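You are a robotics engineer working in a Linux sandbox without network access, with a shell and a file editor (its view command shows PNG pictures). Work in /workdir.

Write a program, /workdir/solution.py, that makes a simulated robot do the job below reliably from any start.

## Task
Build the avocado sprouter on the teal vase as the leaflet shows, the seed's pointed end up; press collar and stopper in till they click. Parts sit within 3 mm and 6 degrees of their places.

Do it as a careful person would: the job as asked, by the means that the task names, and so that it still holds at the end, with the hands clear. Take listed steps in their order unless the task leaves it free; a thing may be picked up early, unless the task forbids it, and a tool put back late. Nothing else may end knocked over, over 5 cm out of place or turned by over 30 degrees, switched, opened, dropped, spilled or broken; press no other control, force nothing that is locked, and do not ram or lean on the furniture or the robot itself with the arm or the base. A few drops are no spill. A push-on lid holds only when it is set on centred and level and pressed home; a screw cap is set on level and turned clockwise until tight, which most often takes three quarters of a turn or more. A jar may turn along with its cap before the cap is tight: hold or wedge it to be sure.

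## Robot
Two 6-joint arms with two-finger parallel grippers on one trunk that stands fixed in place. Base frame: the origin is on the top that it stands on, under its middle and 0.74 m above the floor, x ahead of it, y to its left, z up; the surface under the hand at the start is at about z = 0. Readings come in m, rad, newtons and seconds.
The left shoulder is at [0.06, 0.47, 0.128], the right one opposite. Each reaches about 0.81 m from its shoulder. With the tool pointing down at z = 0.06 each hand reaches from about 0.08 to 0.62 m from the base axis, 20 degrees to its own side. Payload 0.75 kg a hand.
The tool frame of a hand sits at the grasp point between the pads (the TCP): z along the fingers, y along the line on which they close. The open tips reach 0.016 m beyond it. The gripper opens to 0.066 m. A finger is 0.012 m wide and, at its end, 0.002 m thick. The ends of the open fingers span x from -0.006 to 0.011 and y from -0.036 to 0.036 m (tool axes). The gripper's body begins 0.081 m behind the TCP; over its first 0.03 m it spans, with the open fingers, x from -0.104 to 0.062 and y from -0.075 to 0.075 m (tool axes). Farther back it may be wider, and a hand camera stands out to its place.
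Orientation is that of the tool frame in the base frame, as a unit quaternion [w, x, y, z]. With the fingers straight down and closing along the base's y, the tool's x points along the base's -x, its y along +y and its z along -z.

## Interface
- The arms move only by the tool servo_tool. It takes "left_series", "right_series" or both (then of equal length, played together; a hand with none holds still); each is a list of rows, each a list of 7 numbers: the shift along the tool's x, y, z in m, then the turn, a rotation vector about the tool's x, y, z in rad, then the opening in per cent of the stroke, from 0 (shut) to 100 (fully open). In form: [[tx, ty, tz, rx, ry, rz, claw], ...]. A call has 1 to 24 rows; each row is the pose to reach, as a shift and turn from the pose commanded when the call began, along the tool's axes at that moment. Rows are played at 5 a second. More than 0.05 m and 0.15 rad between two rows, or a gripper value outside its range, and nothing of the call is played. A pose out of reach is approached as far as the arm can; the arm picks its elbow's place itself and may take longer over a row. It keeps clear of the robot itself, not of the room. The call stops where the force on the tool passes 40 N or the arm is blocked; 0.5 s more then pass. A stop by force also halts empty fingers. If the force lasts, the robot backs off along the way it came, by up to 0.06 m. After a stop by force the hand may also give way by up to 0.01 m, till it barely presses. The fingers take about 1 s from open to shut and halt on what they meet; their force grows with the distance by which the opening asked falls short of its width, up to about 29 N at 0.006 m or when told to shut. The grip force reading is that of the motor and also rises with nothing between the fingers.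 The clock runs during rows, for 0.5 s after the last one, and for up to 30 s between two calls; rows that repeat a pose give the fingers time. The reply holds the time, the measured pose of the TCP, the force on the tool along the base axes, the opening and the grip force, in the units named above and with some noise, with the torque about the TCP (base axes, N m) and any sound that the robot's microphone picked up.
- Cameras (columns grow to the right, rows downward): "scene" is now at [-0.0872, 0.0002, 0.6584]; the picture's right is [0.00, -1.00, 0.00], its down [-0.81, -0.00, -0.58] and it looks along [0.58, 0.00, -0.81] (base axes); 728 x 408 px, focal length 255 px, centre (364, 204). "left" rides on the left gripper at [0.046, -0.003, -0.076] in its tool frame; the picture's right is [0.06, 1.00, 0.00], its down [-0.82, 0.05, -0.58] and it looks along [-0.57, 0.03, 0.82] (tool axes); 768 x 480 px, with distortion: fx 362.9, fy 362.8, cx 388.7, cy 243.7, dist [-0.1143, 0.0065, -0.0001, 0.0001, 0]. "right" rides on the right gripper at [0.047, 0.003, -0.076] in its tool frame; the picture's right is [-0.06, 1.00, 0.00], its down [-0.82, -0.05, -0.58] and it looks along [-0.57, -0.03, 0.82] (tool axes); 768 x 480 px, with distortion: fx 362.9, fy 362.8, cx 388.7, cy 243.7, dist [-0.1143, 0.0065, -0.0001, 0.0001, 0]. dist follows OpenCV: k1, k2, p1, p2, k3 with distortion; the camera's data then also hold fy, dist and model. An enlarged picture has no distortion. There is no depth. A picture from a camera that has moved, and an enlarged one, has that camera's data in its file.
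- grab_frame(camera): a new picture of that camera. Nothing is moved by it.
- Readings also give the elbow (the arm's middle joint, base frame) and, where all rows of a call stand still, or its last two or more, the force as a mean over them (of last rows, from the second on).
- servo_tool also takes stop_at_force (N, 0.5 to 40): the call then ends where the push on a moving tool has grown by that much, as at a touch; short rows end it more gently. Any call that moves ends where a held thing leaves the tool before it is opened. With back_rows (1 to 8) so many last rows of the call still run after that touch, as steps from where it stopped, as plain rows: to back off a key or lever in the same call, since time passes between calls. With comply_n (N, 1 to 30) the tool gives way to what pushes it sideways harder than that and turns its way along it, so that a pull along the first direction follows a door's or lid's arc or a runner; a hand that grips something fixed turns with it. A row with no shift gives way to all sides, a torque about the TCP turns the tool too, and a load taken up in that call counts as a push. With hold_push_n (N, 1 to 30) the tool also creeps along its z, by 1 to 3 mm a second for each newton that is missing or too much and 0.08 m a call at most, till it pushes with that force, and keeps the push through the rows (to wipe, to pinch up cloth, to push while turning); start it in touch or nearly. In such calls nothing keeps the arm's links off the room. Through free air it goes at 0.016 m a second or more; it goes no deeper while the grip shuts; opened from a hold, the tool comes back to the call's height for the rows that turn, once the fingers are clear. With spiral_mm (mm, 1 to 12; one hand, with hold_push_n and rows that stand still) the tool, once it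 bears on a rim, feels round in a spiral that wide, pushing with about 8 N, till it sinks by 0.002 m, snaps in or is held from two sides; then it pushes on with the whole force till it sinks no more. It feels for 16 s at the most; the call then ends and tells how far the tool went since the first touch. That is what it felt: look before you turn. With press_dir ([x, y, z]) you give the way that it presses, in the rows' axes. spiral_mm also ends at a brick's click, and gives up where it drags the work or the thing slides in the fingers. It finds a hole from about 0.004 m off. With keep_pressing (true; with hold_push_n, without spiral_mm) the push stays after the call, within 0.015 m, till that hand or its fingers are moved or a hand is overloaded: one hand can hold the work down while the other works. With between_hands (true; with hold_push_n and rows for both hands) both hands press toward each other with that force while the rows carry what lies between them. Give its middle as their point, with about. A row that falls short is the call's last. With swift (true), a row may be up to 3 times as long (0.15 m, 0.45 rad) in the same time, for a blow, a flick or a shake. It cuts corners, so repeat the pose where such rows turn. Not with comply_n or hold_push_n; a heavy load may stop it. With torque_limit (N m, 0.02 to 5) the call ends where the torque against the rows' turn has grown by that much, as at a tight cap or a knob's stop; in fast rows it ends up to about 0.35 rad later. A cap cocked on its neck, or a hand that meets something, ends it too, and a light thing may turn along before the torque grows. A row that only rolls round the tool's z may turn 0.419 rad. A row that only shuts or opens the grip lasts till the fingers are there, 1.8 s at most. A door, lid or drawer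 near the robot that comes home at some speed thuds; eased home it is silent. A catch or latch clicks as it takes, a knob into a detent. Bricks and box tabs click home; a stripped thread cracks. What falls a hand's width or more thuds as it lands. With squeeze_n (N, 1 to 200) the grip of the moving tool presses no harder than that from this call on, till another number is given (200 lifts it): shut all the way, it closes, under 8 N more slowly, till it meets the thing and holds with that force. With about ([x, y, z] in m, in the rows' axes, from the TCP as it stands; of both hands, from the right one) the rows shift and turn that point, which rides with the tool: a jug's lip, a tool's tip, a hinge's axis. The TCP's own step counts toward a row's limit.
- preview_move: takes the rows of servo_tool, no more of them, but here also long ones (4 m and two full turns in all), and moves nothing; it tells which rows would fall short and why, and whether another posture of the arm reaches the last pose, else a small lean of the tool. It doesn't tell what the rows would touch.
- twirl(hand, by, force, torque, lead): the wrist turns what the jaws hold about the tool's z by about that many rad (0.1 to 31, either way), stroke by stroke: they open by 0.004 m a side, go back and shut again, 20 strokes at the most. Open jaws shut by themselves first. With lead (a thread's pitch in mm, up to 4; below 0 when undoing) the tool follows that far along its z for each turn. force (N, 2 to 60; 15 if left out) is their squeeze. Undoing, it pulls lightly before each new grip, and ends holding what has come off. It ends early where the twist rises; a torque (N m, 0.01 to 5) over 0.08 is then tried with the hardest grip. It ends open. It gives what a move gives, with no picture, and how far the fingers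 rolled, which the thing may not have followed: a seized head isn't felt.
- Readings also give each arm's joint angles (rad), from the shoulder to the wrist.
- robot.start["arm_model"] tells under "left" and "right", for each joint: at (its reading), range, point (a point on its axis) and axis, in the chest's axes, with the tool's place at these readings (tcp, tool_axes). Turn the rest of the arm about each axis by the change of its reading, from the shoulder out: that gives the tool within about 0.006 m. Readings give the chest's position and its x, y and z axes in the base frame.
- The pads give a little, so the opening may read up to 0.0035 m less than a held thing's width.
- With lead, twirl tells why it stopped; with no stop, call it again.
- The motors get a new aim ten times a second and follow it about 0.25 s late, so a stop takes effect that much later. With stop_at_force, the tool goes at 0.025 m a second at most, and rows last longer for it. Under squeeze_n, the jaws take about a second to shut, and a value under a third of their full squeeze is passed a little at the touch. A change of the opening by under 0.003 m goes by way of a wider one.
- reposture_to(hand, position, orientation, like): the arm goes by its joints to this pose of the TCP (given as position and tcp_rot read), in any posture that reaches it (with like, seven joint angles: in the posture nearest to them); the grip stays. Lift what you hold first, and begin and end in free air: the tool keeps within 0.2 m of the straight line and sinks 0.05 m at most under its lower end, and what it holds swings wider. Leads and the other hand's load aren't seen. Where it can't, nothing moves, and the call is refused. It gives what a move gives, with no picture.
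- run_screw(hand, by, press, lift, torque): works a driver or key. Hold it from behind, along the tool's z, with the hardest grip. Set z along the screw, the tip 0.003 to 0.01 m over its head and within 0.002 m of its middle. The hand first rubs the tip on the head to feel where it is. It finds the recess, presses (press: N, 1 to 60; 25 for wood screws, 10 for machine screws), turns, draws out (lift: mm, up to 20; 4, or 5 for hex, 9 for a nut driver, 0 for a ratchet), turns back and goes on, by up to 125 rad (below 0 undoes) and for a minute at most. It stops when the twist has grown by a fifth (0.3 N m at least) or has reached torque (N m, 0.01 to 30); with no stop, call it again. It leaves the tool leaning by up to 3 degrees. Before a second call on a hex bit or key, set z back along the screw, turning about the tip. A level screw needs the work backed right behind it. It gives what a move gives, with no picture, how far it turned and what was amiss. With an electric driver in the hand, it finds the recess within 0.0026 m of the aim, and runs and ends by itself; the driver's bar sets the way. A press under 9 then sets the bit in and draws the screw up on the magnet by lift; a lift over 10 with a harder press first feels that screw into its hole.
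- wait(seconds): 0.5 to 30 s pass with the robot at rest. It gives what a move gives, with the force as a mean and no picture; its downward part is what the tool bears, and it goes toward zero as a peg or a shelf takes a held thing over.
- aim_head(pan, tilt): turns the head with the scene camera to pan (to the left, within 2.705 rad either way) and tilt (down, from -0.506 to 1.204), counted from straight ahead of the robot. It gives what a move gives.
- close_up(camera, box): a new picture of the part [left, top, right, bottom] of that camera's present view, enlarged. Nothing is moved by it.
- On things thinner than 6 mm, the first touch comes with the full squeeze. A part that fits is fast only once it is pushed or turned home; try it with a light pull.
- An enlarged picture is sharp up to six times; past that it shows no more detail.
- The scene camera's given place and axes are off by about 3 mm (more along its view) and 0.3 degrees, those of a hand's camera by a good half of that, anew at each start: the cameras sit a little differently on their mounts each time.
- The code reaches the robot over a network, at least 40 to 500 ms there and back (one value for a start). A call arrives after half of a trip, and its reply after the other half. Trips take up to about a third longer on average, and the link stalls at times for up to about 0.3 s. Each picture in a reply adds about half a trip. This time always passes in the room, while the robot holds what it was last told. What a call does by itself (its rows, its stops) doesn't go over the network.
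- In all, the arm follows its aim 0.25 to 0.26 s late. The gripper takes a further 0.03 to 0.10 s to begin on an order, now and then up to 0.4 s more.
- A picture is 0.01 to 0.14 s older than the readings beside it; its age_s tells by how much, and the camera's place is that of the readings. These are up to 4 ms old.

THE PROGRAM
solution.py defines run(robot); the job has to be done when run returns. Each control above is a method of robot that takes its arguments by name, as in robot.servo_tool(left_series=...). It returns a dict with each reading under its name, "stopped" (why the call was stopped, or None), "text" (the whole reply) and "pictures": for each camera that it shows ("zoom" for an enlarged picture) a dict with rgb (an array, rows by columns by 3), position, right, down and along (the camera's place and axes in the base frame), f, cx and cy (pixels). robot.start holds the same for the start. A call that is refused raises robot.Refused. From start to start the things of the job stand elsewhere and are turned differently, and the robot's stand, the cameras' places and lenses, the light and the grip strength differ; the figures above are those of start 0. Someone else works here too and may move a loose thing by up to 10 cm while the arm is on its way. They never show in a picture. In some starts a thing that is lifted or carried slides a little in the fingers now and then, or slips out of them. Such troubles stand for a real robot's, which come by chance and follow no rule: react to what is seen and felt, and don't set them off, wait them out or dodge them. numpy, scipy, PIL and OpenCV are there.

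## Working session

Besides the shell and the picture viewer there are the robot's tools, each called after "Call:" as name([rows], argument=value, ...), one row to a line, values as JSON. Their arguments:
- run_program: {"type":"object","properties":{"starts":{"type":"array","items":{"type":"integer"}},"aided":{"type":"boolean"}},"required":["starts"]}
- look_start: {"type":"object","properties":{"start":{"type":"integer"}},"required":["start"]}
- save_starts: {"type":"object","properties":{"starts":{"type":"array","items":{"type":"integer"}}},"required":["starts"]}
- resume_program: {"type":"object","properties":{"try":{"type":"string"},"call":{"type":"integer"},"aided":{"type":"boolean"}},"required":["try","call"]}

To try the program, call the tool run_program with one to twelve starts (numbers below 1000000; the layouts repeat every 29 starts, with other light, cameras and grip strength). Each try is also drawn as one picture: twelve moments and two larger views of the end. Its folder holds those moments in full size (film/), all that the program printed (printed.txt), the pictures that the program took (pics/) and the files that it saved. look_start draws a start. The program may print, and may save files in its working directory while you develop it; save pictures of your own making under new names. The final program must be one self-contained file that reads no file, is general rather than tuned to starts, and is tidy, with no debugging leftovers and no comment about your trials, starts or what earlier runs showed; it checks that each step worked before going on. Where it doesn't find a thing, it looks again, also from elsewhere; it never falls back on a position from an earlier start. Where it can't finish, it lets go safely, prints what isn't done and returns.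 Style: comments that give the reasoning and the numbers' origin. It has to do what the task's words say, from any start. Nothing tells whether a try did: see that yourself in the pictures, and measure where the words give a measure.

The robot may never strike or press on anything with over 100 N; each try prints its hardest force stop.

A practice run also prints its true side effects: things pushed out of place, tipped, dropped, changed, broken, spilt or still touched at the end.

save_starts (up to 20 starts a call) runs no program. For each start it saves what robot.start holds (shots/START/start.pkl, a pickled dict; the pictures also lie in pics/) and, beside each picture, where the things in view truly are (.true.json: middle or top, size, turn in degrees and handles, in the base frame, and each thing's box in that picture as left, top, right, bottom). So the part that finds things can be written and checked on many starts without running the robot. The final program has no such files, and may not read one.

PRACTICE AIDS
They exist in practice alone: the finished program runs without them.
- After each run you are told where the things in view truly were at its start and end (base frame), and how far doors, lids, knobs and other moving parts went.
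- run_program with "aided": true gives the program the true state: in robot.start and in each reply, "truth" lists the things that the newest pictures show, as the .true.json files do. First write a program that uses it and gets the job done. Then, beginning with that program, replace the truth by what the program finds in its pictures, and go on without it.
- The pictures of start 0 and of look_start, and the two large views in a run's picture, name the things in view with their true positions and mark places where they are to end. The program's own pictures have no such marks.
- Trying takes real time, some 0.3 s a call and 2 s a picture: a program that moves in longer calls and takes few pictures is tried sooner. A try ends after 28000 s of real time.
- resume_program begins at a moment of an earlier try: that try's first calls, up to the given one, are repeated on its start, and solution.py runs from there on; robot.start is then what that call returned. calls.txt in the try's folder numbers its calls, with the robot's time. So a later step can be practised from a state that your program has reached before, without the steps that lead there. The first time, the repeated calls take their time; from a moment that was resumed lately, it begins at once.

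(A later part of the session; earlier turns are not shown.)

```bash
cd /workdir && ls && ls dev && wc -l src/* && cat mk.sh && cat src/10_geometry.py src/40_arm.py
```

```text
__pycache__
dev
lay.py
mk.sh
mont.py
pics
runs
shots
solution.py
src
start0
base0.py
c1.py
c2.py
c3.py
c4.py
c5.py
c6.py
cal.py
dyn0.py
dyn1.py
e1.py
e2.py
e3.py
e4.py
e5.py
e6.py
e7.py
e8.py
e9.py
ed.py
f1.py
f2.py
f3.py
fit0.py
g1.py
g2.py
g3.py
kin0.py
l1.py
lib.py
loc0.py
mic.py
n1.py
n2.py
n3.py
p1.py
p2.py
pl.py
r1.py
resume.txt
s1.py
s2.py
seedfit.py
seeds.py
sol_043.py
src_v1
src_v2
t1.py
t2.py
t3.py
t4.py
t5.py
tail.py
x1.py
x1a.py
x2.py
x3.py
x4.py
x5.py
x6.py
x7.py
x8.py
x9.py
y1.py
y2.py
z1.py
z2.py
   165 src/10_geometry.py
   133 src/20_shapes.py
    54 src/22_sections.py
   143 src/30_fit.py
   350 src/40_arm.py
   247 src/50_calib.py
   233 src/60_room.py
   130 src/70_survey.py
   209 src/80_scout.py
   145 src/85_plan.py
   360 src/90_job.py
  2169 total
#!/bin/sh
cd /workdir; cat src/*.py dev/tail.py "$@" > solution.py; python3 -m py_compile solution.py
from collections import Counter, namedtuple
from contextlib import suppress
from copy import copy
from itertools import product

import cv2
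import numpy as np
from scipy.spatial.transform import Rotation

MM = 0.001
DEG = np.pi / 180
UP = np.array([0.0, 0.0, 1.0])
LEVEL = np.eye(3)[:2]


class Setback(Exception):
    """A step did not work; the job looks at the table afresh and tries again."""


class Slid(Setback):
    """The held part has shifted in the fingers; only its move needs planning again."""


# ------------------------------------------------------------------ geometry

def turn(vector):
    """Rotation matrices of rotation vectors."""
    vector = np.asarray(vector, float)
    return Rotation.from_rotvec(vector.reshape(-1, 3)).as_matrix().reshape(vector.shape + (3,))


def turn_vector(matrix):
    return Rotation.from_matrix(matrix).as_rotvec()


def about_y(angle):
    return turn(np.multiply.outer(angle, [0.0, 1.0, 0.0]))


def about_z(angle):
    return turn(np.multiply.outer(angle, UP))


def apply(matrices, vectors):
    return np.einsum("...ij,...j->...i", matrices, vectors)


def length(vectors):
    return np.linalg.norm(vectors, axis=-1)


def unit(vectors):
    return vectors / np.maximum(length(vectors), 1e-12)[..., None]


def angle_between(a, b):
    return np.arctan2(length(np.cross(a, b)), a @ b)


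def swing(a, b):
    """The smallest rotation that takes direction a to direction b."""
    axis = np.cross(a, b)
    if length(axis) < 1e-9:
        axis = np.cross(a, np.eye(3)[np.argmin(np.abs(a))])
    return turn(unit(axis) * angle_between(a, b))


def heading(angle):
    """Level unit vectors, counted from straight ahead towards the left."""
    return np.stack([np.cos(angle), np.sin(angle), 0 * angle], -1)


def bearing(vector):
    return np.arctan2(vector[1], vector[0])


def on_plane(origin, rays, z=0.0):
    """Where rays meet the level plane at height z."""
    return origin + rays * ((z - origin[..., 2]) / np.minimum(rays[..., 2], -1e-3))[..., None]


def level_grid(low, count, step, z=0.0):
    """Points of a level grid; rows run along x and columns along y."""
    x, y = np.meshgrid(low[0] + step * np.arange(count[0]),
                       low[1] + step * np.arange(count[1]), indexing="ij")
    return np.stack([x, y, np.full_like(x, z)], -1)


# ------------------------------------------------------------------ pictures

def sample(image, pixels):
    """Interpolated values at a 2-D array of (column, row) places; zero outside."""
    return cv2.remap(image, pixels.astype(np.float32), None, cv2.INTER_LINEAR)


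def blur(image, sigma):
    return cv2.GaussianBlur(image, (0, 0), sigma)


def disc(radius):
    return cv2.getStructuringElement(cv2.MORPH_ELLIPSE, (2 * int(radius) + 1,) * 2)


def grown(mask, radius):
    return cv2.dilate(np.uint8(mask), disc(radius)) > 0


class View:
    """A picture with its camera; p and R are replaced by the calibrated pose."""

    def __init__(self, picture):
        self.rgb = picture["rgb"]
        self.log = np.log(self.rgb.astype(np.float32) + 12)  # the offset tames grain in the dark
        self.p = np.array(picture["position"], float)
        axes = np.array([picture[key] for key in ("right", "down", "along")]).T
        self.R = Rotation.from_matrix(axes).as_matrix()
        self.focal = np.array([picture["f"], picture.get("fy", picture["f"])])
        self.centre = np.array([picture["cx"], picture["cy"]]) - 0.5
        self.radial = np.array(picture.get("dist", np.zeros(5)))[[0, 1, 4]]
        self.size = np.array(self.rgb.shape[1::-1])
        # 1 where the picture can be used: off its border and not behind the fingers.
        self.open = np.zeros(self.rgb.shape[:2], np.float32)
        self.open[3:-3, 3:-3] = 1

    def _stretch(self, xy):
        # The lens polynomial folds back far outside the picture, hence the cap.
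        r2 = np.minimum((xy * xy).sum(-1, keepdims=True), 3.0)
        return 1 + r2 * (self.radial[0] + r2 * (self.radial[1] + r2 * self.radial[2]))

    def project(self, points, pose=None):
        p, R = pose or (self.p, self.R)
        local = (points - p) @ R
        xy = local[..., :2] / np.maximum(local[..., 2:], 1e-3)
        if self.radial.any():
            xy = xy * self._stretch(xy)
        return xy * self.focal + self.centre

    def rays(self, pixels):
        seen = (np.asarray(pixels, float) - self.centre) / self.focal
        xy = seen
        for _ in range(12):
            xy = seen / self._stretch(xy)
        return unit(np.concatenate([xy, np.ones_like(xy[..., :1])], -1)) @ self.R.T

    def scale(self, point):
        """Pixels per metre at a point."""
        return self.focal[0] / max((point - self.p) @ self.R[:, 2], 0.02)

    def narrowed(self, point, share):
        """The same picture, for a thing at this point that has only this share of its width."""
        view = copy(self)
        view.focal = self.focal * [share, 1]
        view.centre = self.centre + self.project(point) - view.project(point)
        return view

    def shows(self, points):
        if not len(points):
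            return np.zeros(0, bool)
        return sample(self.open, self.project(points[None]))[0] > 0.99

    def covered(self, points):
        """The pixels inside the outline of a cloud of points."""
        pixels = np.clip(self.project(np.reshape(points, (-1, 3))), -5000, 5000)
        mask = np.zeros(self.open.shape, np.uint8)
        return cv2.fillConvexPoly(mask, cv2.convexHull(np.int32(pixels.round())), 1) > 0


# ------------------------------------------------------------------ the arms

STROKE = 66 * MM
# Half the band (rad) in which each joint's friction holds it against its command, a little
# under what reversing the joint shows, so that making up for it never overshoots.
STICTION = np.array([1.5, 9.5, 5.0, 1.5, 2.0, 1.5]) * 1e-3
MOST_TILT = 3 * DEG  # half of what the task allows a part
# Joint ranges used: inside the stops, and off the stretched elbow and the straight wrist,
# where the robot's own solver would fall short.
JOINT_LOW = np.array([-2.6, -1.2, 0.55, -1.75, 0.25, -2.85])
JOINT_HIGH = np.array([2.6, 1.12, 2.9, 1.75, 2.08, 2.85])
# Per arm: the six joints' offsets, the shift and tilt of its foot, and the shift and turn of
# the camera on its mount. These are their usual sizes, which put a hand 2 to 6 degrees off.
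ARM_DOUBT = np.repeat([DEG, 3 * DEG, 2.5 * MM, 0.35 * DEG, 1.2 * MM, 0.2 * DEG], 3)
# Corners of the +y finger's tip and root in the tool frame, with y counted from its pad;
# triangulated from the hand camera at four openings.
FINGER = np.array([[-0.8, 0, 15], [8.4, 0, 15.6], [-0.8, 1.7, 15], [8.4, 1.7, 15.6],
                   [-22.4, 4.8, -51.6], [22, 4.8, -51.6], [-22, 20, -51.6], [22.5, 29.8, -51.6]]) * MM
PAD = np.array([3.8, 0, 12]) * MM  # where the pads bear, in the tool frame


class Link:
    """The robot's calls, with a refusal as a setback and with an ear on the catches."""

    def __init__(self, robot):
        self.robot, self.start = robot, robot.start
        self.clicks = 0  # catches that have snapped in and have not popped out again

    def call(self, name, **arguments):
        try:
            reply = getattr(self.robot, name)(**arguments)
        except self.robot.Refused as refusal:
            raise Setback(f"{name} was refused: {refusal}") from refusal
        for sound in (reply.get("heard") or "").split(", "):
            self.clicks = max(0, self.clicks + {"snap": 1, "pop": -1}.get(sound, 0))
        return reply

    def picture(self, camera, box=None):
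        if box is None:
            return View(self.call("grab_frame", camera=camera)["pictures"][camera])
        box = [int(value) for value in box]
        return View(self.call("close_up", camera=camera, box=box)["pictures"]["zoom"])


class Fingers:
    """The outline of both fingers in the tool frame, in a form that fit takes for a shape."""
    height = 0.0

    def __init__(self, width):
        self.corners = np.array([(FINGER + [0, width / 2, 0]) * [1, side, 1] for side in (-1, 1)])

    def edges(self, eye):
        starts = self.corners[:, [0, 0, 3]]
        runs = (self.corners[:, [1, 4, 7]] - starts) * [[0.85], [0.4], [0.4]]
        points = starts + np.multiply.outer(np.linspace(0.15, 1, 20), runs)
        return points.reshape(-1, 3), unit(np.cross(runs, eye - points)).reshape(-1, 3)

    @staticmethod
    def hides(points, eye):
        return np.zeros(len(points), bool)


def hand_axes(yaw, pitch):
    """The tool pointing down, then leant by pitch to point along yaw, with the camera below."""
    return about_z(yaw) @ about_y(np.pi - np.asarray(pitch))


class Chain:
    """An arm's links. Joints are kept with the right arm's signs, which makes both arms alike."""

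    def __init__(self, start, side):
        model = start["arm_model"][side]
        points = np.array(model["point"] + [model["tcp"]]) + start["chest position"]
        sign = np.sign(model["axis"][0][2])
        self.signs = np.array([sign, 1, 1, sign, 1, sign])
        self.shoulder, self.stand = points[1], np.eye(3)
        self.links = length(np.diff(points[[1, 3, 5, 7]], axis=0))
        upper = about_z(-sign * model["at"][0]) @ (points[3] - points[1])
        self.crook = np.arctan2(upper[0], upper[2]) - model["at"][1]

    def frames(self, q):
        """Shoulder, elbow, wrist and TCP, the six joint axes and the tool's axes."""
        waist = self.stand @ about_z(q[..., 0])
        forearm = waist @ about_y(q[..., 1] + q[..., 2]) @ about_z(q[..., 3])
        tool = forearm @ about_y(q[..., 4]) @ about_z(q[..., 5])
        elbow = self.shoulder + (waist @ about_y(q[..., 1] + self.crook))[..., 2] * self.links[0]
        wrist = elbow + forearm[..., 2] * self.links[1]
        points = [self.shoulder + 0 * elbow, elbow, wrist, wrist + tool[..., 2] * self.links[2]]
        axes = [waist[..., 2], waist[..., 1], waist[..., 1],
                forearm[..., 2], forearm[..., 1], tool[..., 2]]
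        return np.stack(points, -2), np.stack(axes, -2), tool

    def forward(self, q):
        points, _, tool = self.frames(q)
        return points[..., 3, :], tool

    def inverse(self, p, R):
        """Joints for a pose, elbow up; a pose out of reach gives the stretched elbow."""
        upper, fore, hand = self.links
        wrist, R = (p - R[..., 2] * hand - self.shoulder) @ self.stand, self.stand.T @ R
        waist = np.arctan2(wrist[..., 1], wrist[..., 0])
        cosine = np.clip((length(wrist) ** 2 - upper ** 2 - fore ** 2) / (2 * upper * fore), -1, 1)
        bend = np.arccos(cosine)
        lean = np.arctan2(length(wrist[..., :2]), wrist[..., 2]) \
            - np.arctan2(fore * np.sin(bend), upper + fore * cosine)
        M = np.swapaxes(about_z(waist) @ about_y(lean + bend), -1, -2) @ R
        return np.stack([waist, lean - self.crook, bend + self.crook,
                         np.arctan2(M[..., 1, 2], M[..., 0, 2]),
                         np.arccos(np.clip(M[..., 2, 2], -1, 1)),
                         np.arctan2(M[..., 2, 1], -M[..., 2, 0])], -1)

    def sharpen(self, q, p, R, doubt):
        """Joint readings come rounded to 0.1 degree; the pose, read to 0.1 mm, refines them."""
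        points, axes, tool = self.frames(q)
        slopes = np.c_[np.cross(axes, points[3] - points[[0, 0, 1, 2, 2, 2]]), axes]
        weight = 1 / np.repeat([0.05 * MM, doubt], 3)
        miss = np.r_[np.r_[p - points[3], turn_vector(R @ tool.T)] * weight, np.zeros(6)]
        return q + np.linalg.lstsq(np.r_[(slopes * weight).T, np.eye(6) / 1e-3], miss, rcond=None)[0]


class Arm(Chain):
    """One arm. Its poses and joints are the true ones; the motors' are called read."""

    def __init__(self, link, side):
        super().__init__(link.start, side)
        self.link, self.side = link, side
        self.nominal = Chain(link.start, side)  # as the robot believes it to be
        self.errors, self.calibrated = np.zeros(len(ARM_DOUBT)), False
        self.opening = STROKE
        self.load = None  # the held part, in the tool frame
        self.note(link.start)
        self.aim = self.read.copy()  # the joints last commanded
        self.wound = np.zeros(6)  # how far each command leads its joint
        self.lens = View(link.start["pictures"][side])
        p, R = self.nominal.forward(self.read)
        self.mount = R.T @ (self.lens.p - p), R.T @ self.lens.R  # the camera in the tool frame
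        self.remount = np.zeros(3)  # how far it truly sits from there

    def adopt(self, errors):
        self.errors = errors
        self.shoulder, self.stand = self.nominal.shoulder + errors[6:9], turn(errors[9:12])

    def camera(self, read, errors=None):
        """The camera's true pose at these readings; either may be a stack of several."""
        offsets, *errors = np.split(self.errors if errors is None else errors, [6, 9, 12, 15], -1)
        (p, R), shoulder = self.nominal.forward(read + offsets), self.nominal.shoulder
        p = p + apply(R, self.mount[0] + self.remount + errors[2])
        return (shoulder + errors[0] + apply(turn(errors[1]), p - shoulder),
                turn(errors[1]) @ R @ turn(errors[3]) @ self.mount[1])

    def read_joints(self, q):
        return q - self.errors[:6]

    def leeway(self, q):
        """How far (rad) the nearest joint is from the end of its range."""
        read = self.read_joints(q)
        return np.minimum(read - JOINT_LOW, JOINT_HIGH - read).min(-1)

    @property
    def joints(self):
        return self.read + self.errors[:6]

    @property
    def pose(self):
        return self.forward(self.joints)

    @property
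    def holding(self):
        """Whether the fingers are still as far apart as the load could keep them."""
        return self.width > 0.7 * self.load.shape.radius

    @property
    def claw(self):
        return float(np.clip(100 * self.opening / STROKE, 0, 100))

    def note(self, reply):
        w, *xyz = reply[self.side + "_tcp_rot"]
        q = np.array(reply[self.side + "_joint angles"])[[0, 1, 3, 4, 5, 6]] * self.signs
        self.read = self.nominal.sharpen(q, np.array(reply[self.side + "_position"]),
                                         Rotation.from_quat([*xyz, w]).as_matrix(), 1e-3)
        self.width = reply[self.side + "_grip_width"]
        self.force = np.array(reply[self.side + "_wrist_force"])
        self.stopped = reply["stopped"] or ("out of reach" if "short" in reply["text"] else None)

    def rows(self, aims):
        """Rows that lead from the present command through the given read joints."""
        p0, R0 = self.nominal.forward(self.aim)
        return [[*map(float, R0.T @ (p - p0)), *map(float, turn_vector(R0.T @ R)), self.claw]
                for p, R in zip(*self.nominal.forward(np.array(aims)))]

    def servo(self, rows):
        self.note(self.link.call("servo_tool", **{self.side + "_series": rows}))

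    def play(self, aims):
        """Command the given read joints, one a row."""
        for first in range(0, len(aims), 24):
            batch, before = aims[first:first + 24], self.read
            self.servo(self.rows(batch))
            if self.stopped:
                # After a stop the robot takes up its command from where the arm is.
                self.aim, self.wound = self.read.copy(), np.zeros(6)
                raise Setback(f"the {self.side} arm was stopped: {self.stopped}")
            self.wound = np.clip(self.wound + (batch[-1] - self.aim) - (self.read - before),
                                 -STICTION, STICTION)
            last = batch[-1] - (batch[-4] if len(batch) > 3 else self.aim)
            driven = (np.abs(self.read - before) > 0.004) & (np.abs(last) > 0.004)
            self.wound[driven] = (np.sign(last) * STICTION)[driven]
            self.aim = np.array(batch[-1])

    def follow(self, path, speed=0.15):
        """Run through true joints at about speed (m/s), easing in and out."""
        path = between(np.r_[[self.read], self.read_joints(np.array(path))], 0.02)
        p, R = self.nominal.forward(path)
        # A row lasts 0.2 s; the 0.11 rad keep it under the 0.15 that a row may turn.
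        cost = np.max([length(np.diff(p, axis=0)) / (0.2 * speed),
                       length(turn_vector(np.swapaxes(R[:-1], 1, 2) @ R[1:])) / 0.11,
                       np.abs(np.diff(path, axis=0)).max(1) / 0.13], 0)
        run = np.r_[0, np.cumsum(cost)]
        pace = np.r_[0.4, np.ones(int(np.ceil(run[-1]))), 0.55, 0.25, 0.08, 0]
        at = np.cumsum(pace) * run[-1] / pace.sum()
        stations = np.stack([np.interp(at, run, joint) for joint in path.T], -1)
        aims, lead = [], self.wound
        for station, step in zip(stations, np.diff(stations, axis=0, prepend=[self.read])):
            lead = np.clip(lead + step / 0.002 * STICTION, -STICTION, STICTION)
            aims.append(station + lead)
        self.play(aims)
        # In free air the command leads by the friction alone; this keeps errors from adding up.
        self.aim = self.read + self.wound

    def glide(self, p, R, speed=0.04):
        """A straight move of the TCP."""
        now_p, now_R = self.pose
        shares = np.linspace(0, 1, 3 + int(length(p - now_p) / 0.01))[1:]
        self.follow(self.inverse(now_p + np.outer(shares, p - now_p),
                                 turn(np.outer(shares, turn_vector(R @ now_R.T))) @ now_R), speed)

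    def bend(self):
        """Draw a stretched arm in, level and slowly, since its joints move fast there."""
        for _ in range(4):
            if self.read[2] < 0.85:
                p, R = self.nominal.forward(self.aim)
                step = R.T @ (2 * MM * UP - 5 * MM * heading(self.read[0]))
                self.servo([[*map(float, step * k), 0, 0, 0, self.claw]
                            for k in (1, 2, 3, 4, 5, 6, 6)])
                self.aim = self.read.copy()

    def tip(self, pose=None):
        """The point that has to be placed exactly: the held part's foot, or else the pads."""
        p, R = pose or self.pose
        return p + R @ (PAD if self.load is None else self.load.p)

    def flexed(self, q, shift, weights=1.0, first=2):
        """True joints that shift the tip from q by the elbow and wrist (or the wrist) alone."""
        goal, q, probes = self.tip(self.forward(q)) + shift, q.copy(), np.eye(6)[first:5] * 1e-4
        for _ in range(3):
            tip = self.tip(self.forward(q))
            slopes = (self.tip(self.forward(q + probes)) - tip) / 1e-4 * weights
            q[first:5] += np.linalg.lstsq(slopes.T, (goal - tip) * weights, rcond=None)[0]
        return q

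    def tilt(self, q, R):
        return length(turn_vector(self.forward(q)[1] @ R.T))

    def nudge(self, shift, R, stir=0.0):
        """One short move of the tip, in two circles of radius stir if that is given. The heavy
        joints stick and then jump by millimetres, so they rest, and the hand leans a little
        off the axes R instead."""
        now = self.joints
        goal = self.flexed(now, shift)
        if -0.006 < (goal - now)[2] * np.sign(self.wound[2]) < 0 and abs(shift[2]) < MM:
            goal = self.flexed(now, shift, np.array([1, 1, 0.3]), 3)
        if self.tilt(goal, R) > MOST_TILT:
            goal = self.inverse(self.tip() + shift - self.tip((0, R)), R)
        miss = self.read_joints(goal) - self.read
        # Joints that are within a milliradian are left as they are wound, except for the
        # shoulder, which would give way as soon as the elbow moves.
        need = np.clip((np.abs(miss) - 0.0007) / 0.001, 0, 1)
        step = miss + need * (np.sign(miss) * STICTION - self.wound)
        step[1] -= (1 - need[1]) * self.wound[1]
        count = 10 if stir else 1 + int(np.abs(step).max() / 0.02)
        rows = np.arange(1, count + 2)
        aims = self.aim + np.outer(np.minimum(rows / count, 1), step)
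        if stir:
            levers = length(self.tip() - self.frames(now)[0][2]) * np.array([np.sin(now[4]), 1])
            swell = np.minimum(np.minimum(rows, count + 1 - rows) / 2, 1)[:, None]
            aims[:, 3:5] += swell * heading(rows * 4 * np.pi / count)[:, :2] \
                * (stir / levers + STICTION[3:5])
        before = self.tip(), self.read  # DEBUG
        self.play(aims)
        log("    nudge", np.round(shift / MM, 1), "err", np.round((self.tip() - before[0] - shift) / MM, 1), "want", np.round(miss[:5] * 1e3, 1), "got", np.round((self.read - before[1])[:5] * 1e3, 1), "F", self.force)  # DEBUG

    def settle(self, goal, R, within):
        """Nudge the tip to goal, to within so much along the base's axes."""
        for step in range(10):
            miss = goal - self.tip()
            # Every move lands some 0.6 mm off by chance, so the demand eases as they add up.
            if length(miss / within) < 1 + 0.12 * step:
                return
            if miss[2] < 0 and self.force[2] > 18:  # more than friction shows
                raise Setback(f"the {self.side} hand has come down on something")
            self.nudge((0.75 if length(miss) > 1.5 * MM else 0.55) * miss, R)

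    def grip(self, opening):
        self.opening = opening
        self.play([self.aim] * 3)

    def sight_fingers(self):
        """The camera sits some 2 mm off on its mount; where the fingers show tells how."""
        view = self.link.picture(self.side, [150, 60, 620, 354])
        view.p, view.R = self.mount
        fingers, = slide([Body(Fingers(self.width), np.zeros(3))], view, 8 * MM)
        fingers = fit(fingers, [view], 3 * MM, 0, reach=1.5 * MM)
        log("fingers", self.side, np.round(fingers.p / MM, 1), fingers.score)  # DEBUG
        if fingers.score > 0.8:
            self.remount = -fingers.p
        return fingers.score > 0.8

    def mask_fingers(self, view):
        view.p, view.R = self.mount[0] + self.remount, self.mount[1]
        shares = np.linspace(0, 1, 9)[:, None, None, None]
        for corners in Fingers(self.width).corners:
            view.open[grown(view.covered(corners * shares + corners[:, None] * (1 - shares)), 2)] = 0
        view.p, view.R = self.camera(self.read)
        return view

    def look(self, box=None):
        """A picture of this hand's camera, or of a part of its view."""
        view = self.link.picture(self.side, box)
        # The arm creeps on after a move, so its joints are read anew from the camera's pose.
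        R = view.R @ self.mount[1].T
        log("     creep", np.round(R.T @ (view.p - R @ self.mount[0] - self.nominal.forward(self.read)[0]) / MM, 1))  # DEBUG
        view.read = self.read = self.nominal.sharpen(self.read, view.p - R @ self.mount[0], R, 3e-4)
        return self.mask_fingers(view)

    def look_at(self, *bodies):
        """An enlarged picture of these bodies."""
        points = np.concatenate([body.surface() for body in bodies])
        pixels, size = self.lens.project(points, self.camera(self.read)), self.lens.size
        low = np.clip(pixels.min(0) - 35, 0, size - 100)
        high = np.clip(pixels.max(0) + 35, low + 100, size)
        return self.look([*low, *high])


def between(path, step):
    """The path with points put in, so that no joint moves more than step between two."""
    pieces = [np.linspace(a, b, 2 + int(np.abs(b - a).max() / step))[1:]
              for a, b in zip(path[:-1], path[1:])]
    return np.concatenate([[path[0]], *pieces])
```

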